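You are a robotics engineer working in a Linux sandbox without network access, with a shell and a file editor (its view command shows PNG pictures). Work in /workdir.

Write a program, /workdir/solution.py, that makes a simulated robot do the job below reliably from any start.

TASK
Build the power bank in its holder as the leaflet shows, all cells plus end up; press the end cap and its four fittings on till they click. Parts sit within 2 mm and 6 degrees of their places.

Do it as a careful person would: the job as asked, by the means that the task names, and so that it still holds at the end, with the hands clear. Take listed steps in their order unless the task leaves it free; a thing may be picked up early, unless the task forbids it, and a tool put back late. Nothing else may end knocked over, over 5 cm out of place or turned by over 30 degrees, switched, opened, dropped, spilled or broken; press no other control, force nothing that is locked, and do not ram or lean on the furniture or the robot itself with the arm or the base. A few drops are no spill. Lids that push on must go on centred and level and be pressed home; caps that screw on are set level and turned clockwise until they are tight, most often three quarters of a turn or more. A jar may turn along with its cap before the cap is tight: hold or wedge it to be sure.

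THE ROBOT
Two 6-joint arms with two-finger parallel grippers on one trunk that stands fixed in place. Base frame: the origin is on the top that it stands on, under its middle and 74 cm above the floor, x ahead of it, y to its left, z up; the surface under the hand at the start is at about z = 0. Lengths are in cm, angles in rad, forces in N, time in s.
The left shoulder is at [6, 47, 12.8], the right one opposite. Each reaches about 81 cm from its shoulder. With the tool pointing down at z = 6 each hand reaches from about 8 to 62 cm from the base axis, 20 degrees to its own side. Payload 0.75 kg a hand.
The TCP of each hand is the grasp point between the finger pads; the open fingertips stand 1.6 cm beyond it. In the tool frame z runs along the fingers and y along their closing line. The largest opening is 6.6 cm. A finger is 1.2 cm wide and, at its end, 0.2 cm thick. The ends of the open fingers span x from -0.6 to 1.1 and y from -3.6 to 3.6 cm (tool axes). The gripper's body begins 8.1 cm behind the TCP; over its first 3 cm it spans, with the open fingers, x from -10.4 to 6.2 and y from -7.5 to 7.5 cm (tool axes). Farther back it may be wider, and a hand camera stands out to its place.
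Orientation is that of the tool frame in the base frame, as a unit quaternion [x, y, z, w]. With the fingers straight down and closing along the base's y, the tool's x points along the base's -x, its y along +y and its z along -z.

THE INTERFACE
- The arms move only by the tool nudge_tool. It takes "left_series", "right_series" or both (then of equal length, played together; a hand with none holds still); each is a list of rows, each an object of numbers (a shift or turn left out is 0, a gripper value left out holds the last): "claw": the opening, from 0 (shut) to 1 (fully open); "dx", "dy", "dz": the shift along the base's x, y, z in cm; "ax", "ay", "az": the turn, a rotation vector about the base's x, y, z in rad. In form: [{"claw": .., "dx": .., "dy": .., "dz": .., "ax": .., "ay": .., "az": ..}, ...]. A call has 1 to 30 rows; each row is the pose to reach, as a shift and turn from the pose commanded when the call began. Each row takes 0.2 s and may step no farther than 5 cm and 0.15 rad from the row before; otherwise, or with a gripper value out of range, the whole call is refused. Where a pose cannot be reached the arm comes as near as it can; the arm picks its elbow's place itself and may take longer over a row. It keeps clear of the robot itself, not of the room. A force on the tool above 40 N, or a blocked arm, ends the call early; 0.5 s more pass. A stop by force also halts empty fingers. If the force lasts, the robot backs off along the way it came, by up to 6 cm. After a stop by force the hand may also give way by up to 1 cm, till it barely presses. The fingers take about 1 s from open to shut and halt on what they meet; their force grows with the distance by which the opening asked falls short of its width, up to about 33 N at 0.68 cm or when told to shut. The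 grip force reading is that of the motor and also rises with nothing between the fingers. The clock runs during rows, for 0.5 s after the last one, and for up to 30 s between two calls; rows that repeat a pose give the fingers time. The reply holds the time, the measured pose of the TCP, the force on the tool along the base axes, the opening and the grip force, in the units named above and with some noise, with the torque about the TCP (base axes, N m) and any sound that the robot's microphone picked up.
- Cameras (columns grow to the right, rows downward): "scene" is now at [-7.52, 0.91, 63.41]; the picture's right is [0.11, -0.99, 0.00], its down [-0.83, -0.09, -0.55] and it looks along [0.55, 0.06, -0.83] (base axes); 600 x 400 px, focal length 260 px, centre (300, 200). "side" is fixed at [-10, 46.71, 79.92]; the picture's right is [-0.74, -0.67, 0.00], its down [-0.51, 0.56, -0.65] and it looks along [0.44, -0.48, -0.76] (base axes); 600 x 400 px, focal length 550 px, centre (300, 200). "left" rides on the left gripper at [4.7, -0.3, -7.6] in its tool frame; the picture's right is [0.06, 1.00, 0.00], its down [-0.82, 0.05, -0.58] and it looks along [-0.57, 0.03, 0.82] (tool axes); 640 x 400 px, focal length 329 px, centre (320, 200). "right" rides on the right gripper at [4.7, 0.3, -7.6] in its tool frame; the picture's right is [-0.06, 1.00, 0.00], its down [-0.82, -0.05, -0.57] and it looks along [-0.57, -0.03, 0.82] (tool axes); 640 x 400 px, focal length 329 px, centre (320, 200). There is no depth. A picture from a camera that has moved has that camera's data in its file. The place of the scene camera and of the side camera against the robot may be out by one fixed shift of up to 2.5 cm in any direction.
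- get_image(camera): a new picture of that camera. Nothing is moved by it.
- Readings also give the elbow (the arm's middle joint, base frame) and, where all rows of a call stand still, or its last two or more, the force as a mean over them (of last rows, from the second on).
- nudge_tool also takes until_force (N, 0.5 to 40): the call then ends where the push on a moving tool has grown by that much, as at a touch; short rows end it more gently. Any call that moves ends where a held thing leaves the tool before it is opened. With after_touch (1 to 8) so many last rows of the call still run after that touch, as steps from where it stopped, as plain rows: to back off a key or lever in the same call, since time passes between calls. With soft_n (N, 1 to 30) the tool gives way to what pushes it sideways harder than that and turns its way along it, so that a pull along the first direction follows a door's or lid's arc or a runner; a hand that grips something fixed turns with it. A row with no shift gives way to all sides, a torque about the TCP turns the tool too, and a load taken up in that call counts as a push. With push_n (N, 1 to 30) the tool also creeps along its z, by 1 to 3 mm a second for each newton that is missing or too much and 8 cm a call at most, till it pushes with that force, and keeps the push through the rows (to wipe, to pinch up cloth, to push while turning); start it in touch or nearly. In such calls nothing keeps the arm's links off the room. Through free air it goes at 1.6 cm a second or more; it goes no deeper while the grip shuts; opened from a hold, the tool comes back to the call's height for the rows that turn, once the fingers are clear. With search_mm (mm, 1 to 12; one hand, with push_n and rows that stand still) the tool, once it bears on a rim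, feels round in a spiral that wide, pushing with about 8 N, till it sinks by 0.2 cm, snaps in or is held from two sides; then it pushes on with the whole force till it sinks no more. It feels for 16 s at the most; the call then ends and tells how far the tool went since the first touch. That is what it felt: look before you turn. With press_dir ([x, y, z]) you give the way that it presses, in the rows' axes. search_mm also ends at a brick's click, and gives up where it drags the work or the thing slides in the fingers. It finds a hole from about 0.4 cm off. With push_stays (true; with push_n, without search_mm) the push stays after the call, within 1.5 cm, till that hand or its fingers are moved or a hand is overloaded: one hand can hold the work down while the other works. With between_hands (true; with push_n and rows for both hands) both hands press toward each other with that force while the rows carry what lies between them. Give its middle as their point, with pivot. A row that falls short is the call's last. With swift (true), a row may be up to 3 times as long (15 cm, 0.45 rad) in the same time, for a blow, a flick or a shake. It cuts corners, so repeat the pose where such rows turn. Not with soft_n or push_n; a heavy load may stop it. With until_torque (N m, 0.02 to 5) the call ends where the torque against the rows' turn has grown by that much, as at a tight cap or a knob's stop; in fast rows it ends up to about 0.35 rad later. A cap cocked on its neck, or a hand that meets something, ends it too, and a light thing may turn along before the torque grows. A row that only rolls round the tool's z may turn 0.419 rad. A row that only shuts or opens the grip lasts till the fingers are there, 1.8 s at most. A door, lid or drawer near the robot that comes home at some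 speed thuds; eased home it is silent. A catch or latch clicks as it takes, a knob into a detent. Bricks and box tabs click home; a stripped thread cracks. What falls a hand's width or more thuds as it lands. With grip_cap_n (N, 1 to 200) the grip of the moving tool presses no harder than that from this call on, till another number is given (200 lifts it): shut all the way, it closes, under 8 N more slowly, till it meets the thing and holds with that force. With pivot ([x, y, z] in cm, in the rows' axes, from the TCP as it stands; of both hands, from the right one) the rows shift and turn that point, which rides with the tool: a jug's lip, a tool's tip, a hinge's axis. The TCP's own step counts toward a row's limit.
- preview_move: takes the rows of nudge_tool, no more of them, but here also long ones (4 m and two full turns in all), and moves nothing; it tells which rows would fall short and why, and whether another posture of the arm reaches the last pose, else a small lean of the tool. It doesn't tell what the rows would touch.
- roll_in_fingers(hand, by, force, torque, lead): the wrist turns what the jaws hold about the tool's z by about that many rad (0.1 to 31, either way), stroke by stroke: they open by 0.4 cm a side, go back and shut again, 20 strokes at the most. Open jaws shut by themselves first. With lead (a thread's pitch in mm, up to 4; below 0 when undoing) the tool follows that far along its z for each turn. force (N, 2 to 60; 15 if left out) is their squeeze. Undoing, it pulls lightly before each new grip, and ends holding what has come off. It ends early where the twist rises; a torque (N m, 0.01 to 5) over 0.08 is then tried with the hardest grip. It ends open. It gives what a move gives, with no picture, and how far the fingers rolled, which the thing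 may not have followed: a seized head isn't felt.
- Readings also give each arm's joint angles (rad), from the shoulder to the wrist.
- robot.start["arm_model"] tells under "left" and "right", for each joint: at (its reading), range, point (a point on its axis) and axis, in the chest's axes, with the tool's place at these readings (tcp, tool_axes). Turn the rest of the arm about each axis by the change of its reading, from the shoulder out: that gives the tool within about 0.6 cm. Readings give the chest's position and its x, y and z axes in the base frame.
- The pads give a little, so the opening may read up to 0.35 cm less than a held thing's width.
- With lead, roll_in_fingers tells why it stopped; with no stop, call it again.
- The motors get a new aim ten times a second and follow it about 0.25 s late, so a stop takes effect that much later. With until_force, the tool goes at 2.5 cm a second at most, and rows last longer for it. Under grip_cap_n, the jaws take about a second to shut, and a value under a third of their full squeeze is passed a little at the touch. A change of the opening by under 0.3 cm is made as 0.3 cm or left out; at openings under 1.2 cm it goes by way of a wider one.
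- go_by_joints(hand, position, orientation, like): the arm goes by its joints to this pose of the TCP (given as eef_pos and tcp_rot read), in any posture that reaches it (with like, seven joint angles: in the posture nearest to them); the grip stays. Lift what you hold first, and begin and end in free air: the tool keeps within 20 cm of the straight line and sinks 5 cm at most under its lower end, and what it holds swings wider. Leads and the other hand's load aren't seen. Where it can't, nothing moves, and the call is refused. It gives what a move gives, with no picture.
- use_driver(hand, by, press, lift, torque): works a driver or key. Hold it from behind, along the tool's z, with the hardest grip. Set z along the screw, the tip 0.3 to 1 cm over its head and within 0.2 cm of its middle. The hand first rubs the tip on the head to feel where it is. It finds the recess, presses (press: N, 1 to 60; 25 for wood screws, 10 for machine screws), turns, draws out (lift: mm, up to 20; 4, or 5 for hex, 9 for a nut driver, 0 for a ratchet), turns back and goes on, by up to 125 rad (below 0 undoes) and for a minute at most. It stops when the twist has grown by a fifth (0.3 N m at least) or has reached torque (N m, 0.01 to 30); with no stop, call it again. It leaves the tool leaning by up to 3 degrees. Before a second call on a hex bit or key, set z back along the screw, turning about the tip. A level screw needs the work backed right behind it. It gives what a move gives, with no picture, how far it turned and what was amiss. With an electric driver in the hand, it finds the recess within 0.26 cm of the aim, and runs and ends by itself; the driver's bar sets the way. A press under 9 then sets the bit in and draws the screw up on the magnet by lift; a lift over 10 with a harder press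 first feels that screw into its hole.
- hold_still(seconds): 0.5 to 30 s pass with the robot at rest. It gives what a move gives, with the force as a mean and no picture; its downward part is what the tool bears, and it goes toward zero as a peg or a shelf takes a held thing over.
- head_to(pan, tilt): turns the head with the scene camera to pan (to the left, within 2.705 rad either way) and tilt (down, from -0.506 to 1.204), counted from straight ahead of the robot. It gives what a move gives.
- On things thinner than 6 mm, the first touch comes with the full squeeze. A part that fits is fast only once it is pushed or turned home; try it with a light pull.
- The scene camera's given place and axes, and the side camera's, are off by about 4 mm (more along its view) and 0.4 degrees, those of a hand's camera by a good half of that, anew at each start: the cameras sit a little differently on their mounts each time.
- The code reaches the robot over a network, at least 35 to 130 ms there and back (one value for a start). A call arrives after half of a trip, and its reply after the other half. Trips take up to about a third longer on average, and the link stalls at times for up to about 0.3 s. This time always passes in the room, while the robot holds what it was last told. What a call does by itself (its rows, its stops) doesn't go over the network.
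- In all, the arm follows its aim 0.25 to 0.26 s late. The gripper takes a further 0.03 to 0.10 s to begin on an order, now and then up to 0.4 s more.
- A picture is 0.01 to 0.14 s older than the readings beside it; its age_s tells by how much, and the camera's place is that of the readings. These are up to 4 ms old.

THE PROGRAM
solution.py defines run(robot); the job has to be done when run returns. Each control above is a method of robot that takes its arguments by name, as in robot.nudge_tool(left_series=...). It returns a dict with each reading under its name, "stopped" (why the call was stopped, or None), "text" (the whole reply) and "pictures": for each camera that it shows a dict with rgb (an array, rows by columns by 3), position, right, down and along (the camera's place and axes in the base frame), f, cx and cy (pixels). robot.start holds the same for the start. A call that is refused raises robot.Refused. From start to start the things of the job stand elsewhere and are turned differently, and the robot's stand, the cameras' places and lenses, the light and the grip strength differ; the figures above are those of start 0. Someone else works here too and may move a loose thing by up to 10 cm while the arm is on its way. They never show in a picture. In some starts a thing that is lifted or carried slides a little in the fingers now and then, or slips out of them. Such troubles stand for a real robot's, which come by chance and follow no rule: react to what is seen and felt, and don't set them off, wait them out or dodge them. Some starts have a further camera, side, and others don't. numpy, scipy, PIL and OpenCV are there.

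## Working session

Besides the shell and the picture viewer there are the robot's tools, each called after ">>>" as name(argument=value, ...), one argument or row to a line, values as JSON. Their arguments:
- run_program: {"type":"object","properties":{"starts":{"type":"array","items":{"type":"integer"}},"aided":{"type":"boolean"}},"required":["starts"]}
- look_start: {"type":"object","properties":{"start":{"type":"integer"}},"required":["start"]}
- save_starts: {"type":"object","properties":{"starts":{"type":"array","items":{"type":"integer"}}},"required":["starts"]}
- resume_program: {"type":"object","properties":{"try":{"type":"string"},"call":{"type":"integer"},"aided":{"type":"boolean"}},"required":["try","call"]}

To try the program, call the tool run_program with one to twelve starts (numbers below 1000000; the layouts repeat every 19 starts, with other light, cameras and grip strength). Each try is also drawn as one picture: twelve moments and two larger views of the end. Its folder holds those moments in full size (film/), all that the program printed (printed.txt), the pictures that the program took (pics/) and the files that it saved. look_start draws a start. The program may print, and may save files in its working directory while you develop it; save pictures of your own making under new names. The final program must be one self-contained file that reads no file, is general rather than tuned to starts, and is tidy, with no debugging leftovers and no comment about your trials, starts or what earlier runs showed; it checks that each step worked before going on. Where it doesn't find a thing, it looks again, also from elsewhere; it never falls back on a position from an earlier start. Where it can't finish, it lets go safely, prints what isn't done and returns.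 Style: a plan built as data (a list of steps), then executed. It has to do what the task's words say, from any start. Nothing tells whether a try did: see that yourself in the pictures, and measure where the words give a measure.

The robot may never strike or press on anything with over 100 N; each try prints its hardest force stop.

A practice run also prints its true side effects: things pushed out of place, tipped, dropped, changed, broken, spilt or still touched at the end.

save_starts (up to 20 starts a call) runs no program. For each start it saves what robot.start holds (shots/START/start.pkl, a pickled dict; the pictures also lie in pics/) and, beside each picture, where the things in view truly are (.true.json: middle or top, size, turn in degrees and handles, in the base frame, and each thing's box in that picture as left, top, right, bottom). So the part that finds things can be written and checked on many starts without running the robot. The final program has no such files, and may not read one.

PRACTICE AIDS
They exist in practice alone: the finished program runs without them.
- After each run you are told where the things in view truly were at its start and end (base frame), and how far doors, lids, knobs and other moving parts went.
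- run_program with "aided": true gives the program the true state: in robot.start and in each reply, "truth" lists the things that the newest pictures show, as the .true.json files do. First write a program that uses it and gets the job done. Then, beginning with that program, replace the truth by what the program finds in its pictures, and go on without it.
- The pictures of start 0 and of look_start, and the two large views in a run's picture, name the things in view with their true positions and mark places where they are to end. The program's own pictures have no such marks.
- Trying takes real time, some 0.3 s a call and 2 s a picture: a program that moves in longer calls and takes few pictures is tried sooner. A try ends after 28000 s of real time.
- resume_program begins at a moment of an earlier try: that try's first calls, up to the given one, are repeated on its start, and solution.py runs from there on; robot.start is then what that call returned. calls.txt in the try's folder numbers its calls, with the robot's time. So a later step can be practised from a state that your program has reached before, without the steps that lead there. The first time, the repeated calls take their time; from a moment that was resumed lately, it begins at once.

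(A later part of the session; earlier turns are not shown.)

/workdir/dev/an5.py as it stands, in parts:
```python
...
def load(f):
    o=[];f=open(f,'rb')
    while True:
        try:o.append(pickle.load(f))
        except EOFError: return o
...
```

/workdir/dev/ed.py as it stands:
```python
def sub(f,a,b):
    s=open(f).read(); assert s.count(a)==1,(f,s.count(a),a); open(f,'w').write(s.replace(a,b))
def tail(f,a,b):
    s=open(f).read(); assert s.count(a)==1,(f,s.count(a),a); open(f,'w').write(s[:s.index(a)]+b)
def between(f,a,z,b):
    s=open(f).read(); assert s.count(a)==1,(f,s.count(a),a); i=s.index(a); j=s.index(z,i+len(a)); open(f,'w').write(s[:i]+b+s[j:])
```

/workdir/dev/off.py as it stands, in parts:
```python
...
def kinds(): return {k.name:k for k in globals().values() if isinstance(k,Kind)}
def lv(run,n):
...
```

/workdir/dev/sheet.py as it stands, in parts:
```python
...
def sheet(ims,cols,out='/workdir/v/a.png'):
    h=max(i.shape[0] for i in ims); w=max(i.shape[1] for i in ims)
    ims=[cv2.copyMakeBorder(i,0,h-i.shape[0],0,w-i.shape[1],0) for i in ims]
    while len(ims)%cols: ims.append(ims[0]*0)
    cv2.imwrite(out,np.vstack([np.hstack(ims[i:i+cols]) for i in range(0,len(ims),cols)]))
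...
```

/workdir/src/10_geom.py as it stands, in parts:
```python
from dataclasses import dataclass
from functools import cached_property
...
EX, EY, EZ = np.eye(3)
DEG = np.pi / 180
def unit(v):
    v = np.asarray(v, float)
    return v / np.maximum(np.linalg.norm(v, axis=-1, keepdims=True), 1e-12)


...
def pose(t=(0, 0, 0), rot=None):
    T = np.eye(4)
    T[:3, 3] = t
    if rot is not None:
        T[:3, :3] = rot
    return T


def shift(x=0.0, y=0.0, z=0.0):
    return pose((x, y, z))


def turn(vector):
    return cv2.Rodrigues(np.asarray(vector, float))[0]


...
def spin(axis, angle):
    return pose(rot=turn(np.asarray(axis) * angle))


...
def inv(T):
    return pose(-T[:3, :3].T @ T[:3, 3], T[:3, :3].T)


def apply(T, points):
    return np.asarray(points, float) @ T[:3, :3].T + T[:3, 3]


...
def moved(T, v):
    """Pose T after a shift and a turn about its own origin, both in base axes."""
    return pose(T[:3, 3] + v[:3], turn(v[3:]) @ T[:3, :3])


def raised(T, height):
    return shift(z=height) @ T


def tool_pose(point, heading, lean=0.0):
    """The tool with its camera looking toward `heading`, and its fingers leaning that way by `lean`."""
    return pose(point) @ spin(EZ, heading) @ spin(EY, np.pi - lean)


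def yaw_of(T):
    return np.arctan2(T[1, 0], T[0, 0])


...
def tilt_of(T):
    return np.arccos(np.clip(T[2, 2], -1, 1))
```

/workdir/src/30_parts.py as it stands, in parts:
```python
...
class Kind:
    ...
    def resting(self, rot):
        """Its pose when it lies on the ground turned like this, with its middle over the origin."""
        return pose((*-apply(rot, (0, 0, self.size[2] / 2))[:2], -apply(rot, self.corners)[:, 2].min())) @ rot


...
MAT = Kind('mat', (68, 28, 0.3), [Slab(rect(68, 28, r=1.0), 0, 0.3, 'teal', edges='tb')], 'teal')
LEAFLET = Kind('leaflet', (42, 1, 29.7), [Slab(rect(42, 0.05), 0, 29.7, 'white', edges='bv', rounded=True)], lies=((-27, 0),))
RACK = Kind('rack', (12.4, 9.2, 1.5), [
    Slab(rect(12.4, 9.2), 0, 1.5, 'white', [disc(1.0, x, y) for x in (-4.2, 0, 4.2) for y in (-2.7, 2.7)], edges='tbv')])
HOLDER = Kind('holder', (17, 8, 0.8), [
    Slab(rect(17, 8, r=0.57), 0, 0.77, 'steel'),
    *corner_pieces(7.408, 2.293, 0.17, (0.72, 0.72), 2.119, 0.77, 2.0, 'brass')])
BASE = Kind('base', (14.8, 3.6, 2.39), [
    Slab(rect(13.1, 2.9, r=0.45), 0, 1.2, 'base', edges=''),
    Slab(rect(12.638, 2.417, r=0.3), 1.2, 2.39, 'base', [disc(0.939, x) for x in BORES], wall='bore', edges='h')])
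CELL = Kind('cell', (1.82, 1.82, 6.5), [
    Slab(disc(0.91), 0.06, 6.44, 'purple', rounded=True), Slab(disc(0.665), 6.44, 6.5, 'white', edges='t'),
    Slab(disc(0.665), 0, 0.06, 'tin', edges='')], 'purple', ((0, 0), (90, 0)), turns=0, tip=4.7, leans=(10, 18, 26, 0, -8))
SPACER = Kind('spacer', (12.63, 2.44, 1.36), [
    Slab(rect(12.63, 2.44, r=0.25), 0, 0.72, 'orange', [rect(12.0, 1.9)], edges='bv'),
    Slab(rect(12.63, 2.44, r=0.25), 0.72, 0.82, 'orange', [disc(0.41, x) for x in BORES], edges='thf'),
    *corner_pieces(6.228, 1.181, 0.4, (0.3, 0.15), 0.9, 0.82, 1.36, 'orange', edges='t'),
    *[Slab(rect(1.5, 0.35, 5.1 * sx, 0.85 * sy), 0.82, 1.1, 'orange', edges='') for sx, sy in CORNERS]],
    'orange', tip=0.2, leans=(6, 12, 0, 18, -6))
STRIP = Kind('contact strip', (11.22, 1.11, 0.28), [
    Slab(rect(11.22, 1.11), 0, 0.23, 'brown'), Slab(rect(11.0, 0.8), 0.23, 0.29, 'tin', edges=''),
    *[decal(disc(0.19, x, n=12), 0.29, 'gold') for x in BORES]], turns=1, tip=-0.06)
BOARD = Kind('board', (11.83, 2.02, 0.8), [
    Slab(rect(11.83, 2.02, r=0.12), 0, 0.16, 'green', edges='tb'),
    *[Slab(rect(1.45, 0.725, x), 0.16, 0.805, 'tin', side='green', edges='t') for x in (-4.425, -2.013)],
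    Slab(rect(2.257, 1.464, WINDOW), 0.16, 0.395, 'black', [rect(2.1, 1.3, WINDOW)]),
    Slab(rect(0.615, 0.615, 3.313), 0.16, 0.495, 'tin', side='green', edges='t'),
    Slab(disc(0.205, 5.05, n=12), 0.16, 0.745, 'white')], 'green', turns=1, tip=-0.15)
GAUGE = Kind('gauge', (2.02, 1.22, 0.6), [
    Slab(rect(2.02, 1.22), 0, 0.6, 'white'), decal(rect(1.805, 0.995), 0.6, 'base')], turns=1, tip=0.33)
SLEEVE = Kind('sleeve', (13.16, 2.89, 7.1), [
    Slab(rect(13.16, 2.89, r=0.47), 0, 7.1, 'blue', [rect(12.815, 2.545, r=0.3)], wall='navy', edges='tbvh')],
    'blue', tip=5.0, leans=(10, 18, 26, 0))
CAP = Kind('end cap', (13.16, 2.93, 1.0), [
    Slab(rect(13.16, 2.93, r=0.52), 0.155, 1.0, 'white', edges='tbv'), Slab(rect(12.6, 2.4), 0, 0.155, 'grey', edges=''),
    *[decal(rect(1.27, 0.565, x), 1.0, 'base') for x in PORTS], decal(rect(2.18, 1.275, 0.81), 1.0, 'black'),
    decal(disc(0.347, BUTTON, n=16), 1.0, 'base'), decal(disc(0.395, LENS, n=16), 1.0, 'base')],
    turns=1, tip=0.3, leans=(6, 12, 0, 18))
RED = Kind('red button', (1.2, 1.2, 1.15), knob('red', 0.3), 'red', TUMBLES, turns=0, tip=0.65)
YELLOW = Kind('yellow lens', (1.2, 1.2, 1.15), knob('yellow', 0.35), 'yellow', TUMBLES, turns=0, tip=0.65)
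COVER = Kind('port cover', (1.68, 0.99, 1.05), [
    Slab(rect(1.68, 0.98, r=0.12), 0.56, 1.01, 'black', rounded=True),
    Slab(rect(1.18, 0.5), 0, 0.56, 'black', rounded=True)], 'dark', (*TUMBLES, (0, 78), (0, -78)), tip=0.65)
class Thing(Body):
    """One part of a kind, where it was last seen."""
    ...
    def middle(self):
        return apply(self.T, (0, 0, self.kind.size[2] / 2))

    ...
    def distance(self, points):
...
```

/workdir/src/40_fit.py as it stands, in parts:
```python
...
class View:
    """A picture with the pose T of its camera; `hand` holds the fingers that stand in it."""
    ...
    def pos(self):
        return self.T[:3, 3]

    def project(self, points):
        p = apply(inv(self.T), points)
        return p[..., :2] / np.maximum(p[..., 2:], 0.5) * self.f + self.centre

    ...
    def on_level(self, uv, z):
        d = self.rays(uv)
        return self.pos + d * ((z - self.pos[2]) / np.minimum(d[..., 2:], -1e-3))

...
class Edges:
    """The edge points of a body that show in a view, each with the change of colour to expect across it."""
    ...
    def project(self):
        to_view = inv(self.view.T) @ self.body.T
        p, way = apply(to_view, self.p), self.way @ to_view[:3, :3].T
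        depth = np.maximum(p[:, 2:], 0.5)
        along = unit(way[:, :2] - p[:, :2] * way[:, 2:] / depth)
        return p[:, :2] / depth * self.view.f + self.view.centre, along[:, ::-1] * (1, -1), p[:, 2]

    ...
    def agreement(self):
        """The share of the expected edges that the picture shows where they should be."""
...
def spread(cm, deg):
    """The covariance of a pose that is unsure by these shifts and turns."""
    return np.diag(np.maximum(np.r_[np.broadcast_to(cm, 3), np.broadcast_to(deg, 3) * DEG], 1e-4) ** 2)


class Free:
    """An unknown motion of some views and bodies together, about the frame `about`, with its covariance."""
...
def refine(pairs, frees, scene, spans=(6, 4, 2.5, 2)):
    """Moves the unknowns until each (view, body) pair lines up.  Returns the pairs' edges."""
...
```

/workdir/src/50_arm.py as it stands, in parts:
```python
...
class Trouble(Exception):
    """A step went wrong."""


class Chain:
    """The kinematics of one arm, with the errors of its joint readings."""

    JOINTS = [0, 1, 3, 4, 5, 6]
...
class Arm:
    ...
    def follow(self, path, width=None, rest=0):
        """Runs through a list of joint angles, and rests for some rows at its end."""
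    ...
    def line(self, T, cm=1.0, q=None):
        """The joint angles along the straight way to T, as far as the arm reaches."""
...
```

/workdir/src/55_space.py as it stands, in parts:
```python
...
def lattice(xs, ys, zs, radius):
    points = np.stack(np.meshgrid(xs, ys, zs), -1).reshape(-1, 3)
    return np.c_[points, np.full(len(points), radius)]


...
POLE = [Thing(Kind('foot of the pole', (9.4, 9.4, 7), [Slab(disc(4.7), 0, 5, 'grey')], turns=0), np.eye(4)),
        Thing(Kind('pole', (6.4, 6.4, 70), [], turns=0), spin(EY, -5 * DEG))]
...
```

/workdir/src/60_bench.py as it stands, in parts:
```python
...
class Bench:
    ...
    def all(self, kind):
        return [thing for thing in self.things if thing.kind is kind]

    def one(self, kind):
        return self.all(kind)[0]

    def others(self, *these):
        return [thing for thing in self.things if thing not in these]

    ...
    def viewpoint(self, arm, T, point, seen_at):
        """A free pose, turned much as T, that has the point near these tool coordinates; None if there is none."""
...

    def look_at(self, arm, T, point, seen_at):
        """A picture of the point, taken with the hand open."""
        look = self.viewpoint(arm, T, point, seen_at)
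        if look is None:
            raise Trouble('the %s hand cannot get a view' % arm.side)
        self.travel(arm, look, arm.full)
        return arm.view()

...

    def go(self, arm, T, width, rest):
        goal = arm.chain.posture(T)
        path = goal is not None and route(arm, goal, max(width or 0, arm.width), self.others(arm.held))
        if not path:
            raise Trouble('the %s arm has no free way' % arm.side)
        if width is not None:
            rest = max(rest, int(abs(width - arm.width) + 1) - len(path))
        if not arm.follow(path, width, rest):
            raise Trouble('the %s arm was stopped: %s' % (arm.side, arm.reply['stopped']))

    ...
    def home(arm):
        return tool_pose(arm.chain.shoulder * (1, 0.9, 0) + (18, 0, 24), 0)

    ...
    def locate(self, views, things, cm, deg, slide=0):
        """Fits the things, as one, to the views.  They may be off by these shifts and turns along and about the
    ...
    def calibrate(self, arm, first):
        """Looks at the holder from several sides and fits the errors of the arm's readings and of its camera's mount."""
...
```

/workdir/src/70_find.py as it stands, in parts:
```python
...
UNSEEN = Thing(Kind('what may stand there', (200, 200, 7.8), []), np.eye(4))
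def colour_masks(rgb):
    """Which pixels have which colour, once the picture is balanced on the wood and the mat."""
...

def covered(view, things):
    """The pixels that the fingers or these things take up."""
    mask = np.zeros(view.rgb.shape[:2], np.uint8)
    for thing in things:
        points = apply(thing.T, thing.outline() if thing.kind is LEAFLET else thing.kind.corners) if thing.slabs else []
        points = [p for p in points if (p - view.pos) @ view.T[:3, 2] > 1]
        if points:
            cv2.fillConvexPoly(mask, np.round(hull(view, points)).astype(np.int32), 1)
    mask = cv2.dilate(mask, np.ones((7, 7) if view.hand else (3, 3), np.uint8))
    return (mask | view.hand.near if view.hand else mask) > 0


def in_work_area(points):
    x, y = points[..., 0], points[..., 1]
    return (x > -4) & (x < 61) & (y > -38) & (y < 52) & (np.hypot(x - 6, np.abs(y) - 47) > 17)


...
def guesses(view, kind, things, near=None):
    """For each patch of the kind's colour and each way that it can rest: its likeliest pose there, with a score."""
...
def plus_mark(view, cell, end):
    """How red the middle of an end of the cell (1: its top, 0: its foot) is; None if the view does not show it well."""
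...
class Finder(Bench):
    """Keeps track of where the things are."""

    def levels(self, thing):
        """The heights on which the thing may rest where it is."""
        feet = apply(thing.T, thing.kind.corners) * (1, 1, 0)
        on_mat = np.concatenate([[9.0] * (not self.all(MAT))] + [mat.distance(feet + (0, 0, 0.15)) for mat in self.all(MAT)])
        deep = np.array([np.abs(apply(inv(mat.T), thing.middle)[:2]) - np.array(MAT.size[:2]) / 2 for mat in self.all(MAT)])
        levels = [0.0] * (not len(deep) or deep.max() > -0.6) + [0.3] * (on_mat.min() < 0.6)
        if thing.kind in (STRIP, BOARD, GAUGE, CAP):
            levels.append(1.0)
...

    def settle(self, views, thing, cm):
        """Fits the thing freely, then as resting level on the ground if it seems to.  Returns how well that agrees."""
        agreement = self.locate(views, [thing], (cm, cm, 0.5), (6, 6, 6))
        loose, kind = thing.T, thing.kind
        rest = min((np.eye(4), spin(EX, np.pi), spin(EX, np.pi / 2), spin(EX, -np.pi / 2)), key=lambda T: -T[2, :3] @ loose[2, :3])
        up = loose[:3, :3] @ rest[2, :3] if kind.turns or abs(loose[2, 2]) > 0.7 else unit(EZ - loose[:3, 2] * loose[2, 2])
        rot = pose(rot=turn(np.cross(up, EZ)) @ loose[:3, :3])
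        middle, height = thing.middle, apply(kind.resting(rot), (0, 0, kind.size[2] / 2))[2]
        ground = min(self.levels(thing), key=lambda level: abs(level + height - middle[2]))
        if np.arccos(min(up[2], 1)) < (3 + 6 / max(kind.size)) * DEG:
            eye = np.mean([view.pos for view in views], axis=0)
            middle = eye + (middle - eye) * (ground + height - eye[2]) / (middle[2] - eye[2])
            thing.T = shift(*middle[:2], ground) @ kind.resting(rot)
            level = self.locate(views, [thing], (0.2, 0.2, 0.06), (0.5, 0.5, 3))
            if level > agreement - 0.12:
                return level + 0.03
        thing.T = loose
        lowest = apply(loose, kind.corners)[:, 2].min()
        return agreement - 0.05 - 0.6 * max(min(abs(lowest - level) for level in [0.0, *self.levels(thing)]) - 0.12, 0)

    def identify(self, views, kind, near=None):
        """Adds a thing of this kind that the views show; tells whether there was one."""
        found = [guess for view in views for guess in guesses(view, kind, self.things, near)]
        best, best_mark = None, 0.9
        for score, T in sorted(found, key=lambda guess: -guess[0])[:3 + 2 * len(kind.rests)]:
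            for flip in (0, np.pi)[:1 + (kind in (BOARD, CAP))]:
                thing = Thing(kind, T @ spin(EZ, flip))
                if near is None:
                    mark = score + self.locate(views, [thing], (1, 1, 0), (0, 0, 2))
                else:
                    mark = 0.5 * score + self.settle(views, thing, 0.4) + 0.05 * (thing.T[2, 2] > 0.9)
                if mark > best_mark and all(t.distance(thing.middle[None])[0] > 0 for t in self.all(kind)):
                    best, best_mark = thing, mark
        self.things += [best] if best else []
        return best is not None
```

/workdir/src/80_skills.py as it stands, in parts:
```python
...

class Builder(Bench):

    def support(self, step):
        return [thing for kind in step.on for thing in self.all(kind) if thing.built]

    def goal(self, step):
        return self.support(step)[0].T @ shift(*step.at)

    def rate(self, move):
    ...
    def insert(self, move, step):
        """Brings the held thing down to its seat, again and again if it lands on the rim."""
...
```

View /workdir/v/a.png

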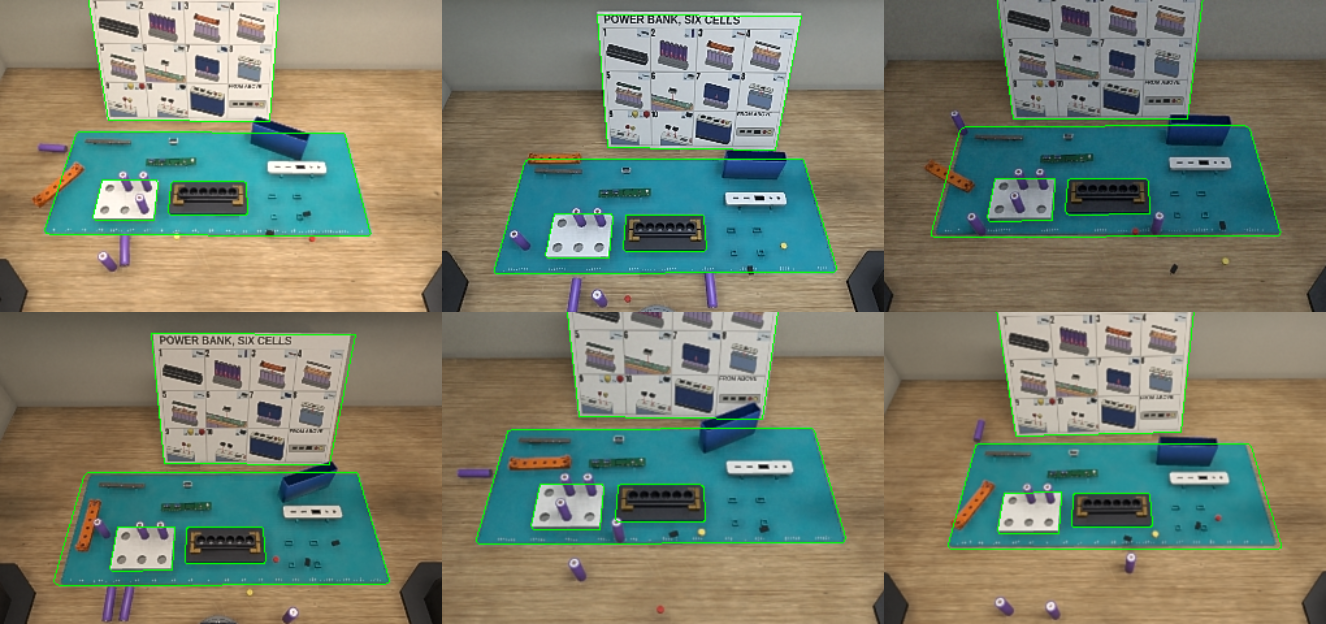

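```bash
cd /workdir && cat >> src/70_find.py <<'P'

    def overview(self):
        """A picture from the head with both arms out of the way."""
        for arm in self.arms:
            self.park(arm)
        view = View(self.robot.get_image(camera='scene')['pictures']['scene'])
        view.T = self.head @ view.T
        return view

    def find_fixtures(self):
        """Finds mat, leaflet, holder and rack from the head, and calibrates both arms on the holder."""
        for pan, tilt in ((0, 1.0), (0.25, 0.9), (-0.25, 0.9), (0, 1.15)):
            self.robot.head_to(pan=pan, tilt=tilt)
            view, self.things = self.overview(), list(POLE)
            if all([self.identify([view], kind) for kind in (MAT, LEAFLET, HOLDER)]):
                break
        else:
            raise Trouble('the mat, the leaflet or the holder is not to be seen')
        self.identify([view], RACK)
        fixtures, holder = self.others(*POLE), self.one(HOLDER)
        frees = [Free([thing], pose(thing.pos), spread((2, 2, 0), (0, 0, 2))) for thing in fixtures]
        refine([(view, thing) for thing in fixtures], frees + [Free([view], pose(view.pos), spread((0, 0, 1.5), 0.1))], self.things)
        base, seen = Thing(BASE, raised(holder.T, 0.8)), holder.T
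        base.built = True
        self.things.append(base)
        with self.high_up():
            for arm in self.arms:
                self.calibrate(arm, arm is self.arms[0])
        for body in (view, *[thing for thing in fixtures if thing is not holder]):
            body.T = holder.T @ inv(seen) @ body.T
        self.head = view.T @ inv(view.read)

    @contextmanager
    def high_up(self):
        """Keeps the arms above anything that may stand on the table."""
        for arm in self.arms:
            if arm.T[2, 3] < 11:
                arm.follow(arm.line(raised(arm.T, 11 - arm.T[2, 3]), 1.5))
        self.things.append(UNSEEN)
        try:
            yield
        finally:
            self.things.remove(UNSEEN)

    def missing(self):
        return [kind for kind, count in self.wanted.items() if len(self.all(kind)) < count]

    def clue(self, view, visited):
        """Where the picture most plainly shows something that no known thing accounts for; None if nowhere."""
        picture = np.round(view.rgb * 255).astype(np.uint8)
        ground = cv2.medianBlur(picture, 25).astype(np.float32)
        odd = cv2.GaussianBlur(np.linalg.norm(picture - ground, axis=2) / (np.linalg.norm(ground, axis=2) + 20), (0, 0), 1.0)
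        masks, places = colour_masks(view.rgb), view.on_level(np.indices(view.size).T, 1.0)
        coloured = np.any([masks[kind.colour] for kind in self.missing()], axis=0)
        score = (np.minimum(odd, 0.5) + 0.3 * coloured) * (odd > 0.2) * in_work_area(places)
        score[covered(view, [thing for thing in self.things if thing.kind not in (MAT, RACK)])] = 0
        for point in visited:
            score[np.linalg.norm(places - point, axis=2) < 4] = 0
        if not score.any():
            return None
        score -= (score > 0) * 0.002 * np.linalg.norm(places - visited[-1], axis=2) if visited else 0
        return places[np.unravel_index(score.argmax(), score.shape)]

    def search(self, first=None):
        """Looks till all parts are known: at the given point, then where the head sees something, then everywhere."""
        visited, overview = [], None
        raster = [p for p in lattice(np.arange(2, 58, 9.0), np.arange(-34, 48, 9.0), [1], 0)[:, :3] if in_work_area(p)]
        with self.high_up():
            while [kind for kind in self.missing() if kind is not RACK]:
                point = None if visited else first
                if point is None and len(visited) < 30:
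                    overview = overview or self.overview()
                    point = self.clue(overview, visited)
                if point is None:
                    raster = [p for p in raster if min(np.linalg.norm(p - q) for q in visited + [np.full(3, 99)]) > 4]
                    if not raster:
                        raise Trouble('the %s is nowhere to be seen' % self.missing()[-1].name)
                    point = raster[0]
                visited.append(point)
                self.examine(point)

    def examine(self, point):
        """Looks at a place from two sides, and brings up to date what is known to lie there."""
        for arm in sorted(self.arms, key=lambda arm: np.linalg.norm(point - arm.chain.shoulder)):
            ahead = np.arctan2(*(point - arm.chain.shoulder)[1::-1])
            views = []
            for turns in ((25, 50, 10), (-25, -50, -10)):
                looks = (self.viewpoint(arm, tool_pose(point, ahead + t * DEG), point, (-4, 0, 12)) for t in turns)
                views += self.first_view(arm, looks)
            if len(views) == 2:
                return self.take_stock(views, point)

    def take_stock(self, views, point):
        for thing in self.others(*POLE, UNSEEN):
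            if thing.built or thing.kind in (HOLDER, LEAFLET) or thing.distance(point[None])[0] > 5:
                continue
            T, edges = thing.T, [Edges(view, thing, self.things) for view in views]
            if min(map(len, edges)) > (60 if thing.kind in (MAT, RACK) else 15):
                if self.locate(views, [thing], (0.3, 0.3, 0), (0, 0, 0.1 if thing.kind is MAT else 2)) < 0.4:
                    thing.T = T
                    self.things = self.others(thing) if thing.kind is not MAT else self.things
        for kind in self.missing():
            while kind in self.missing() and self.identify(views, kind, point):
                pass
P
python3 - <<'P'
import sys; sys.path.insert(0,'dev')
from ed import *
sub('src/10_geom.py','from dataclasses import dataclass','from contextlib import contextmanager\nfrom dataclasses import dataclass')
sub('src/70_find.py','''    """Keeps track of where the things are."""
''','''    """Keeps track of where the things are.  `wanted` tells how many there are of each kind."""

    def __init__(self, robot, wanted):
        super().__init__(robot)
        self.wanted, self.head = {RACK: 1, **wanted}, np.eye(4)
''')
sub('src/80_skills.py','class Builder(Bench):','class Builder(Finder):')
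between('src/60_bench.py','    def look_at(self','    def go(self','''    def first_view(self, arm, looks):
        """A list with a picture from the first of these poses that the open hand can get to."""
        for look in looks:
            if look is not None:
                try:
                    self.travel(arm, look, arm.full)
                    return [arm.view()]
                except NoWay:
                    pass
        return []

    def look_at(self, arm, T, point, seen_at):
        """A picture of the point, taken with the hand open and turned much as T."""
        for view in self.first_view(arm, [self.viewpoint(arm, T, point, seen_at)]):
            return view
        raise NoWay('the %s hand cannot get a view' % arm.side)

    def park(self, arm):
        if np.linalg.norm(arm.T[:3, 3] - self.home(arm)[:3, 3]) > 6:
            self.go(arm, self.home(arm), None if arm.held else arm.full, 0)

    def travel(self, arm, T, width=None, rest=2):
        for other in self.arms:
            if other is not arm:
                self.park(other)
        self.go(arm, T, width, rest)

''')
sub('src/60_bench.py',"raise Trouble('the %s arm has no free way'","raise NoWay('the %s arm has no free way'")
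sub('src/50_arm.py','''    """A step went wrong."""
''','''    """A step went wrong."""


class NoWay(Trouble):
    """The arm cannot get there, and has not moved."""
''')
P
cat > dev/an21.py <<'P'
exec(open('/workdir/dev/off.py').read())
import time,collections
class R: start=pickle.load(open('/workdir/shots/5/start.pkl','rb'))
W={SLEEVE:1,CELL:6,SPACER:1,BOARD:1,CAP:1,STRIP:1,GAUGE:1,RED:1,YELLOW:1,COVER:2}
NAMES={CELL:'purple cell',SPACER:'spacer',STRIP:'strip',BOARD:'board',GAUGE:'gauge',SLEEVE:'sleeve',CAP:'end cap',RED:'red power',YELLOW:'yellow torch',COVER:'cover'}
def test(s,verbose=True):
    run='025_start%d'%s; d=pickle.load(open('runs/%s/head.pkl'%run,'rb')); truth=d['truth']; hv=View(d['picture'])
    b=Finder(R,W)
    for kind in (MAT,LEAFLET,HOLDER,RACK): b.identify([hv],kind)
    fixtures,holder=b.others(*POLE),b.one(HOLDER)
    frees = [Free([thing], pose(thing.pos), spread((2, 2, 0), (0, 0, 2))) for thing in fixtures]
    refine([(hv, thing) for thing in fixtures], frees + [Free([hv], pose(hv.pos), spread((0, 0, 1.5), 0.1))], b.things)
    pairs=pickle.load(open('runs/%s/pairs.pkl'%run,'rb')); v=lv(run,pairs[1][2][0]); H=[t for t in v.things if t.kind.name=='holder'][0].T
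    M=H@inv(holder.T)
    for t in fixtures+[hv]: t.T=M@t.T
    base=Thing(BASE,raised(H,.8)); base.built=True; b.things.append(base)
    cap=[t for t in truth if 'end cap' in t['name']][0]['centre']; off=H[:3,3]-(cap[0]-7.5,cap[1]+20,.3)
    print('==',s,'holder off',off,'mat',b.one(MAT).pos-H[:3,3],'rack',b.one(RACK).pos-H[:3,3],'head',hv.pos-hv.read[:3,3]); t0=time.time(); n=0
    for name,point,ns in pairs:
        if len(ns)<2 or abs(point[1])>45: continue
        if any(t.kind.name==name and np.linalg.norm(t.middle[:2]-point[:2])<1.5 for t in b.things): continue
        views=[lv(run,k) for k in ns]; k=len(b.things); b.take_stock(views,point); n+=1
        for t in b.things[k:]:
            if t.kind is RACK: continue
            c=min([x for x in truth if NAMES[t.kind] in x['name']] or [dict(centre=[0,0,0],yaw=0,tilt=0)],key=lambda x:np.linalg.norm(x['centre']-t.middle))
            err=t.middle-c['centre']-off; bad=np.linalg.norm(err)>.6 or abs(tilt_of(t.T)/DEG-c.get('tilt',0))>3
            marks=[plus_mark(v,t,e) for v in views for e in (1,0)] if t.kind is CELL else ''
            if verbose or bad or t.kind is CELL and tilt_of(t.T)>1: print('  ',ns[0],'%-13s'%t.kind.name,err,'z %.2f'%t.pos[2],'tilt %.1f/%d'%(tilt_of(t.T)/DEG,c.get('tilt',0)),'yaw %.0f/%d'%(yaw_of(t.T)/DEG,c['yaw']),'%.2f %.2f'%tuple(Edges(v,t,b.things).agreement() for v in views),[m and round(float(m),2) for m in marks],'BAD'*int(bad))
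    print('  missing',[k.name for k in b.missing()],n,'pairs','%.0f s'%(time.time()-t0)); return b,hv
if __name__=='__main__':
    for s in map(int,sys.argv[2:]): test(s,sys.argv[1]=='v')
P
python3 dev/an21.py v 20 24
```

```text
== 20 holder off [0.12 0.26 0.  ] mat [ 5.3  -0.03  0.  ] rack [-0.79 17.77 -0.  ] head [ 2.16  0.95 -0.18]Traceback (most recent call last):
  File "/workdir/dev/an21.py", line 31, in <module>
    for s in map(int,sys.argv[2:]): test(s,sys.argv[1]=='v')
                                    ~~~~^^^^^^^^^^^^^^^^^^^^
  File "/workdir/dev/an21.py", line 22, in test
    views=[lv(run,k) for k in ns]; k=len(b.things); b.take_stock(views,point); n+=1
                                                    ~~~~~~~~~~~~^^^^^^^^^^^^^
  File "/workdir/src/70_find.py", line 269, in take_stock
    while kind in self.missing() and self.identify(views, kind, point):
                                     ~~~~~~~~~~~~~^^^^^^^^^^^^^^^^^^^^
  File "/workdir/src/70_find.py", line 162, in identify
    mark = 0.5 * score + self.settle(views, thing, 0.4) + 0.05 * (thing.T[2, 2] > 0.9)
                         ~~~~~~~~~~~^^^^^^^^^^^^^^^^^^^
  File "/workdir/src/70_find.py", line 140, in settle
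    ground = min(self.levels(thing), key=lambda level: abs(level + height - middle[2]))
                 ~~~~~~~~~~~^^^^^^^
  File "/workdir/src/70_find.py", line 124, in levels
    levels = [0.0] * (not len(deep) or deep.max() > -0.6) + [0.3] * (on_mat.min() < 0.6)
             ~~~~~~^~~~~~~~~~~~~~~~~~~~~~~~~~~~~~~~~~~~~~
TypeError: can't multiply sequence by non-int of type 'numpy.bool'
```

```bash
cd /workdir && python3 - <<'P'
import sys; sys.path.insert(0,'dev')
from ed import *
between('src/70_find.py','    def levels(self','    def settle','''    def levels(self, thing):
        """The heights on which the thing may rest where it is: table, mat, stands, or in or on the rack."""
        def inset(under):
            return (np.array(under.kind.size) / 2 - np.abs(apply(inv(under.T), thing.middle)))[:2].min()

        if thing.kind is not RACK and any(inset(rack) > 0 for rack in self.all(RACK)):
            return [0.62, 1.8]
        on_mat = inset(self.one(MAT))
        possible = {0.0: on_mat < 0.6, 0.3: on_mat > -0.6, 1.0: thing.kind in (STRIP, BOARD, GAUGE, CAP)}
        return [level for level in possible if possible[level]]

''')
P
python3 dev/an21.py v 20 24
```

```text
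== 20 holder off [0.12 0.26 0.  ] mat [ 5.3  -0.03  0.  ] rack [-0.79 17.77 -0.  ] head [ 2.16  0.95 -0.18]
   40 red button    [ 0.1   0.07 -0.02] z 0.00 tilt 0.0/0 yaw 174/-90 1.00 0.98 [] 
   40 port cover    [ 0.21  0.02 -0.07] z 0.30 tilt 0.0/9 yaw -80/107 0.57 0.82 [] BAD
   48 sleeve        [0.13 0.04 0.08] z 0.33 tilt 0.1/0 yaw -115/-115 0.40 0.93 [] 
   48 end cap       [0.04 0.01 0.13] z 1.13 tilt 0.3/0 yaw -90/-90 0.98 1.00 [] 
   56 port cover    [ 0.04  0.04 -0.08] z 0.30 tilt 0.0/0 yaw -102/-102 0.96 1.00 [] 
   61 yellow lens   [-0.02 -0.14 -0.03] z -0.00 tilt 0.0/0 yaw 174/-138 0.83 0.53 [] 
   65 board         [-0.07  0.    0.04] z 1.04 tilt 0.1/0 yaw -88/-88 0.94 0.93 [] 
   65 gauge         [-0.02 -0.03  0.01] z 1.01 tilt 0.0/0 yaw -89/-90 0.99 1.00 [] 
   73 cell          [-0.1  -0.04 -0.04] z 0.61 tilt 0.2/0 yaw 174/-90 0.89 1.00 [2.32, None, 1.82, None] 
   73 cell          [-0.08 -0.05  0.  ] z 0.99 tilt 91.4/90 yaw -80/99 0.38 0.97 [None, None, None, None] 
   73 cell          [-0.1  -0.03 -0.04] z 0.61 tilt 0.1/0 yaw 174/-90 0.99 0.74 [None, None, 2.82, None] 
   77 cell          [-0.12 -0.08 -0.05] z 0.60 tilt 0.2/0 yaw 174/-90 0.39 0.99 [2.6, None, 1.81, None] 
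   89 cell          [-0.14 -0.01 -0.07] z -0.02 tilt 0.3/0 yaw 174/129 0.86 0.98 [1.97, None, 1.39, None] 
   97 spacer        [-0.17 -0.1   0.03] z 0.35 tilt 0.2/0 yaw -36/-36 0.68 0.92 [] 
   101 cell          [-0.24 -0.09  0.19] z 1.10 tilt 90.2/90 yaw -4/-4 0.69 0.98 [None, None, None, None] 
  missing ['contact strip'] 11 pairs 13 s
== 24 holder off [0.29 0.31 0.  ] mat [ 5.36  0.02 -0.  ] rack [-0.93 17.67 -0.  ] head [ 0.54 -0.84  0.11]
   42 end cap       [0.18 0.06 0.09] z 1.09 tilt 0.7/0 yaw -90/-90 0.79 1.00 [] 
   42 yellow lens   [ 0.12 -0.   -0.02] z 0.31 tilt 0.0/0 yaw 174/-104 0.79 1.00 [] 
   46 sleeve        [ 0.02  0.05 -0.03] z 0.22 tilt 0.5/0 yaw -91/-92 0.79 0.98 [] 
   54 port cover    [ 0.12 -0.02 -0.08] z 0.29 tilt 0.0/0 yaw -177/-178 1.00 1.00 [] 
   58 port cover    [ 0.18  0.04 -0.08] z -0.01 tilt 0.0/0 yaw -102/-102 0.84 1.00 [] 
   62 cell          [ 0.05 -0.02  0.12] z 1.03 tilt 90.0/90 yaw -88/-87 0.55 0.94 [None, None, None, None] 
   67 cell          [-0.06 -0.1  -0.08] z -0.03 tilt 0.1/0 yaw 174/25 0.47 1.00 [2.13, None, 1.76, None] 
   67 red button    [ 0.01 -0.16 -0.02] z 0.00 tilt 0.0/0 yaw 174/-84 1.00 1.00 [] 
   71 board         [-0.06  0.02  0.05] z 1.05 tilt 0.2/0 yaw -88/-88 0.91 0.66 [] 
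   71 gauge         [ 0.67 -0.28 -0.7 ] z 0.30 tilt 0.0/0 yaw -89/-90 0.51 0.51 [] BAD
   83 cell          [-0.1   0.02 -0.02] z 0.63 tilt 0.4/0 yaw 174/-90 0.78 0.99 [3.0, None, 1.8, None] 
   83 cell          [-0.07 -0.06 -0.03] z 0.62 tilt 0.2/0 yaw 174/-90 0.76 0.99 [2.44, None, 1.47, None] 
   87 cell          [ 0.   -0.08  0.12] z 1.00 tilt 89.6/90 yaw -91/90 0.81 0.63 [None, None, None, None] 
   95 spacer        [-0.04  0.03  0.02] z 0.34 tilt 0.2/0 yaw -89/91 0.78 0.80 [] 
  missing ['cell', 'contact strip'] 10 pairs 11 s
```

```bash
cd /workdir && python3 - <<'P'
import sys; sys.path.insert(0,'dev')
from ed import *
between('src/70_find.py','    def settle(self','    def overview','''    def settle(self, views, thing, cm):
        """Fits the thing freely, then as resting level on the ground if it seems to.  Returns how well that agrees."""
        agreement = self.locate(views, [thing], (cm, cm, 0.3), 6)
        loose, kind = thing.T, thing.kind
        up = EZ - loose[:3, 2] * loose[2, 2]
        if kind.turns or abs(loose[2, 2]) > 0.7:
            axis = np.abs(loose[2, :3]).argmax()
            up = loose[:3, axis] * np.sign(loose[2, axis])
        if unit(up)[2] > np.cos((3 + 6 / max(kind.size)) * DEG):
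            rest = kind.resting(pose(rot=turn(np.cross(unit(up), EZ)) @ loose[:3, :3]))
            height = apply(rest, (0, 0, kind.size[2] / 2))[2]
            ground = min(self.levels(thing), key=lambda level: abs(level + height - thing.middle[2]))
            thing.T = shift(*along_sight(views[-1], thing.middle, ground + height)[:2], ground) @ rest
            level = self.locate(views, [thing], (0.2, 0.2, 0.06), (0.5, 0.5, 3))
            if level > agreement - 0.12:
                return level + 0.03
        thing.T = loose
        lowest = apply(loose, kind.corners)[:, 2].min()
        return agreement - 0.05 - 0.6 * max(min(abs(lowest - level) for level in [0.0, *self.levels(thing)]) - 0.12, 0)

    def identify(self, views, kind, near=None):
        """Adds a thing of this kind that the views show; tells whether there was one."""
        found = [(*guess, view) for view in views for guess in guesses(view, kind, self.things, near)]
        best, best_mark = None, 0.95
        for score, T, view in sorted(found, key=lambda guess: -guess[0])[:3 + 2 * len(kind.rests)]:
            middle = Thing(kind, T).middle
            levels = [0.3] if near is None else self.levels(Thing(kind, T))
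            for level, flip in product(levels, (0, np.pi)[:1 + (kind in (BOARD, CAP))]):
                thing = Thing(kind, pose(along_sight(view, middle, middle[2] + level - 0.3) - middle) @ T @ spin(EZ, flip))
                if near is None:
                    mark = score + self.locate(views, [thing], (1, 1, 0), (0, 0, 2))
                else:
                    mark = 0.5 * score + self.settle(views, thing, 0.4) + 0.05 * (thing.T[2, 2] > 0.9)
                if mark > best_mark and all(t.distance(thing.middle[None])[0] > 0 for t in self.all(kind)):
                    best, best_mark = thing, mark
        self.things += [best] if best else []
        return best is not None

''')
sub('src/70_find.py','def covered(view','''def along_sight(view, point, height):
    return view.on_level(view.project(point), height)


def covered(view''')
P
cat > dev/an22.py <<'P'
exec(open('/workdir/dev/an21.py').read().split("if __name__")[0])
s=int(sys.argv[1]); run='025_start%d'%s
b,hv=test(s,False)
_s=Finder.settle
def st(self,views,thing,cm):
    T=thing.T; r=_s(self,views,thing,cm); print('     settle',thing.kind.name,T[:3,3],round(tilt_of(T)/DEG),'->',thing.pos,round(tilt_of(thing.T)/DEG),'%.2f'%r); return r
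Finder.settle=st
ims=[]
for name,point,ns in pickle.load(open('runs/%s/pairs.pkl'%run,'rb')):
    if name==sys.argv[2] and len(ns)==2 and not any(t.kind.name==name and np.linalg.norm(t.middle[:2]-point[:2])<1.5 for t in b.things):
        views=[lv(run,k) for k in ns]; K=kinds()[name]
        for v in views: print([('%.2f'%sc,T[:3,3]) for sc,T in guesses(v,K,b.things,point)]); ims+=[cv2.rotate((v.rgb[:,:,::-1]*255).astype(np.uint8),1),cv2.rotate(np.dstack([v.masks[K.colour],covered(v,[t for t in b.things if t.kind is not MAT]),v.masks['dark']]).astype(np.uint8)*200,1)]
        b.identify(views,K,point)
if ims: sheet(ims,2)
P
python3 dev/an22.py 20 "contact strip"
```

```text
== 20 holder off [0.12 0.26 0.  ] mat [ 5.3  -0.03  0.  ] rack [-0.79 17.77 -0.  ] head [ 2.16  0.95 -0.18]
   40 port cover    [ 0.22  0.02 -0.07] z 0.30 tilt 0.0/9 yaw -80/107 0.57 0.83 [] BAD
   73 cell          [-0.1  -0.06 -0.04] z 0.92 tilt 91.1/90 yaw -80/99 0.25 0.98 [None, None, None, None] 
   101 cell          [-0.2  -0.13  0.09] z 1.05 tilt 90.9/90 yaw -4/-4 0.77 0.99 [None, None, None, None] 
  missing [] 11 pairs 16 s
```

View /workdir/v/a.png

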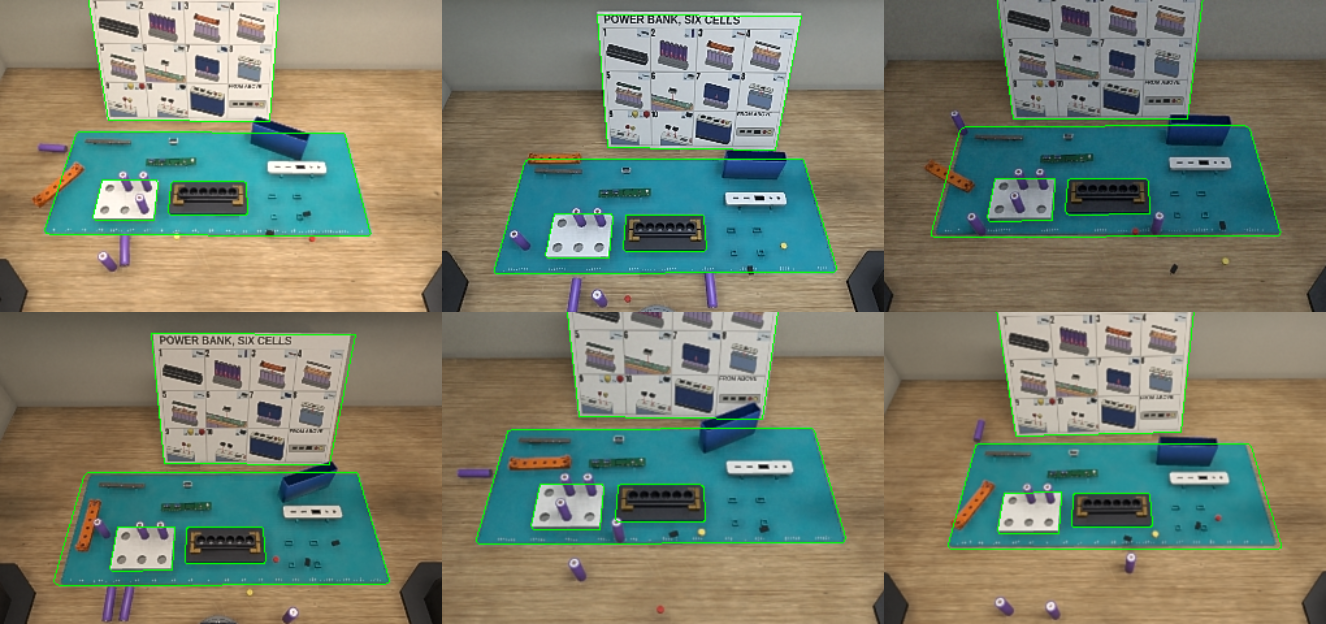

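```bash
cd /workdir && cat > dev/an23.py <<'P'
exec(open('/workdir/dev/an21.py').read().split("if __name__")[0])
import inspect
src=open('/workdir/src/70_find.py').read()
src=src.replace("                if mark > best_mark and","                MARKS.append((kind.name,round(mark,2),round(score,2),thing.pos.copy(),round(tilt_of(thing.T)/DEG),flip))\n                if mark > best_mark and")
src=src.replace("        self.things += [best] if best else []","        REC.append((kind.name,best is not None and near is not None,sorted(MARKS,key=lambda m:-m[1]),best)); MARKS.clear()\n        self.things += [best] if best else []")
MARKS=[];REC=[]; exec(src)
for s in map(int,sys.argv[1:]):
    REC.clear(); test(s,False)
    acc=[]
    for n,ok,m,best in REC[4:]:
        if ok:
            rival=[x for x in m if np.linalg.norm(x[3]-m[0][3])<3 and (abs(x[4]-m[0][4])>20 or x[5]!=m[0][5] or abs(x[3][2]-m[0][3][2])>.3)]
            acc.append('%s %.2f(%.2f)%s'%(n[:6],m[0][1],m[0][2],'/%.2f'%rival[0][1] if rival else ''))
    print('  acc',', '.join(acc)); print('  rej',[(n[:6],float(m[0][1]),m[0][2],np.round(m[0][3][:2]).tolist()) for n,ok,m,best in REC[4:] if not ok and m and m[0][1]>.7])
P
(python3 dev/an23.py 20 24 25 > v/t1.txt &  python3 dev/an23.py 29 31 33 > v/t2.txt; wait); cat v/t1.txt v/t2.txt
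```

```text
== 20 holder off [0.12 0.26 0.  ] mat [ 5.3  -0.03  0.  ] rack [-0.79 17.77 -0.  ] head [ 2.16  0.95 -0.18]
   40 port cover    [ 0.22  0.02 -0.07] z 0.30 tilt 0.0/9 yaw -80/107 0.57 0.83 [] BAD
   73 cell          [-0.1  -0.06 -0.04] z 0.92 tilt 91.1/90 yaw -80/99 0.25 0.98 [None, None, None, None] 
   101 cell          [-0.2  -0.13  0.09] z 1.05 tilt 90.9/90 yaw -4/-4 0.77 0.99 [None, None, None, None] 
  missing [] 11 pairs 17 s
  acc red bu 1.48(0.81)/1.45, port c 1.33(0.69)/1.27, sleeve 1.37(0.73), end ca 1.52(0.89)/1.20, port c 1.46(0.77)/1.40, yellow 1.28(0.85)/1.16, board 1.47(0.90)/1.20, gauge 1.49(0.94)/1.44, cell 1.42(0.78)/0.90, cell 1.35(0.82)/0.48, cell 1.14(0.41)/0.90, cell 1.40(0.64)/0.80, cell 1.25(0.53)/0.55, contac 1.51(0.91)/0.54, spacer 1.47(0.90), cell 1.37(0.88)/0.34
  rej [('gauge', 0.78, 0.5, [27.0, -17.0]), ('gauge', 0.86, 0.54, [22.0, -9.0]), ('cell', 0.92, 0.59, [32.0, 17.0])]
== 24 holder off [0.29 0.31 0.  ] mat [ 5.36  0.02 -0.  ] rack [-0.93 17.67 -0.  ] head [ 0.54 -0.84  0.11]
   62 cell          [ 0.11  0.03 -0.02] z 0.88 tilt 90.0/90 yaw -88/-87 0.65 0.97 [None, None, None, None] 
   87 cell          [-0.   -0.09  0.08] z 0.94 tilt 89.3/90 yaw -91/90 0.83 0.63 [None, None, None, None] 
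  missing ['cell'] 10 pairs 13 s
  acc end ca 1.51(0.87)/1.31, yellow 1.42(0.73)/1.37, sleeve 1.41(0.85), port c 1.47(0.78)/1.43, port c 1.45(0.75)/1.37, cell 1.35(0.87)/0.32, cell 1.45(0.76)/0.52, red bu 1.48(0.80)/1.45, board 1.30(0.87)/1.02, gauge 1.41(0.93)/1.24, cell 1.46(0.81), cell 1.41(0.67)/0.92, cell 1.36(0.87)/0.40, spacer 1.30(0.82), contac 1.52(0.93)/0.54
  rej [('gauge', 0.75, 0.52, [2.0, -18.0])]
== 25 holder off [ 0.46 -0.25  0.  ] mat [ 5.32 -0.08  0.  ] rack [-0.72 17.71 -0.  ] head [ 1.12 -0.77  0.86]
   67 red button    [22.08 -6.54  0.58] z 0.00 tilt 0.0/0 yaw 174/0 0.25 1.00 [] BAD
  missing ['cell'] 12 pairs 16 s
  acc port c 1.45(0.73)/1.25, yellow 1.48(0.80)/1.46, sleeve 1.47(0.84), end ca 1.37(0.58)/1.12, port c 1.52(0.88)/1.48, cell 1.45(0.79), red bu 1.48(0.80)/1.45, board 1.44(0.86)/1.13, gauge 1.37(0.92)/1.29, cell 1.37(0.65)/0.97, cell 1.31(0.79), cell 1.27(0.67)/1.00, contac 1.50(0.92)/0.54, cell 1.40(0.82), spacer 1.24(0.82)
  rej [('gauge', 0.72, 0.48, [24.0, -24.0]), ('gauge', 0.87, 0.61, [15.0, -13.0]), ('contac', 0.85, 0.47, [25.0, 19.0])]
== 29 holder off [-0.15 -0.48  0.  ] mat [5.36 0.01 0.  ] rack [-0.67 17.72 -0.  ] head [ 0.3  -0.66  1.25]
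   62 red button    [ 0.    0.25 -0.12] z 1.36 tilt 180.0/0 yaw 174/-10 0.07 1.00 [] BAD
   87 cell          [0.19 0.07 0.09] z 1.00 tilt 90.2/90 yaw -94/-93 0.55 0.59 [None, None, None, None] 
   87 cell          [0.21 0.12 0.16] z 1.11 tilt 90.8/90 yaw -89/92 0.46 0.85 [None, None, None, None] 
  missing [] 11 pairs 14 s
  acc end ca 1.52(0.88)/1.27, port c 1.43(0.70)/1.31, sleeve 1.36(0.84), port c 1.44(0.72)/1.40, cell 1.42(0.82)/0.59, red bu 1.43(0.80)/1.32, yellow 1.52(0.93)/1.46, board 1.29(0.87)/1.05, gauge 1.45(0.93)/1.20, cell 1.46(0.80)/0.73, cell 1.37(0.60)/0.97, cell 1.35(0.89), cell 1.33(0.88)/0.56, contac 1.51(0.92)/0.54, cell 1.44(0.73), spacer 1.46(0.91)
  rej [('gauge', 0.72, 0.6, [17.0, -12.0])]
== 31 holder off [-0.02  0.11  0.  ] mat [ 5.38 -0.03  0.  ] rack [-1.   17.69  0.  ] head [-0.27 -1.82  0.16]
   46 gauge         [-21.61 -28.03  -0.7 ] z 0.30 tilt 0.0/0 yaw -72/-90 0.67 0.60 [] BAD
   103 cell          [ 0.04 -0.16  0.  ] z 0.90 tilt 90.0/90 yaw 180/179 0.68 0.95 [None, None, None, None] 
  missing ['port cover'] 11 pairs 14 s
  acc sleeve 1.30(0.63), end ca 1.53(0.91)/1.23, gauge 0.98(0.52)/0.69, yellow 1.43(0.70)/1.39, port c 1.42(0.73)/1.25, red bu 1.49(0.83)/1.45, cell 1.43(0.69), board 1.50(0.90)/1.23, cell 1.46(0.79), cell 1.43(0.82)/0.75, cell 1.37(0.80)/1.04, cell 1.42(0.72)/0.53, spacer 1.45(0.82), contac 1.22(0.71)/0.43, cell 1.40(0.89)/0.31
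  rej [('spacer', 0.77, 0.58, [40.0, 23.0])]
== 33 holder off [0.15 0.27 0.  ] mat [ 5.3  -0.02  0.  ] rack [-0.85 17.75 -0.  ] head [1.17 0.35 1.03]
   58 yellow lens   [ 0.18  0.27 -0.12] z 1.36 tilt 180.0/0 yaw 174/149 0.17 1.00 [] BAD
   103 cell          [-0.11  0.04 -0.1 ] z 0.82 tilt 90.2/90 yaw -89/-89 0.50 0.87 [None, None, None, None] 
  missing [] 11 pairs 13 s
  acc end ca 1.50(0.85)/1.28, red bu 1.45(0.74)/1.42, port c 1.36(0.72)/1.23, sleeve 1.38(0.87), yellow 1.40(0.73)/1.38, port c 1.41(0.70)/1.31, cell 1.48(0.83)/0.62, board 1.49(0.91)/1.23, gauge 1.55(0.95)/1.35, cell 1.40(0.72)/0.54, cell 1.47(0.80)/0.88, cell 1.37(0.80)/1.02, cell 1.41(0.70)/0.49, contac 1.52(0.92)/0.54, spacer 1.49(0.88), cell 1.28(0.85)
  rej [('gauge', 0.87, 0.48, [26.0, -19.0]), ('gauge', 0.93, 0.48, [23.0, -4.0])]
```

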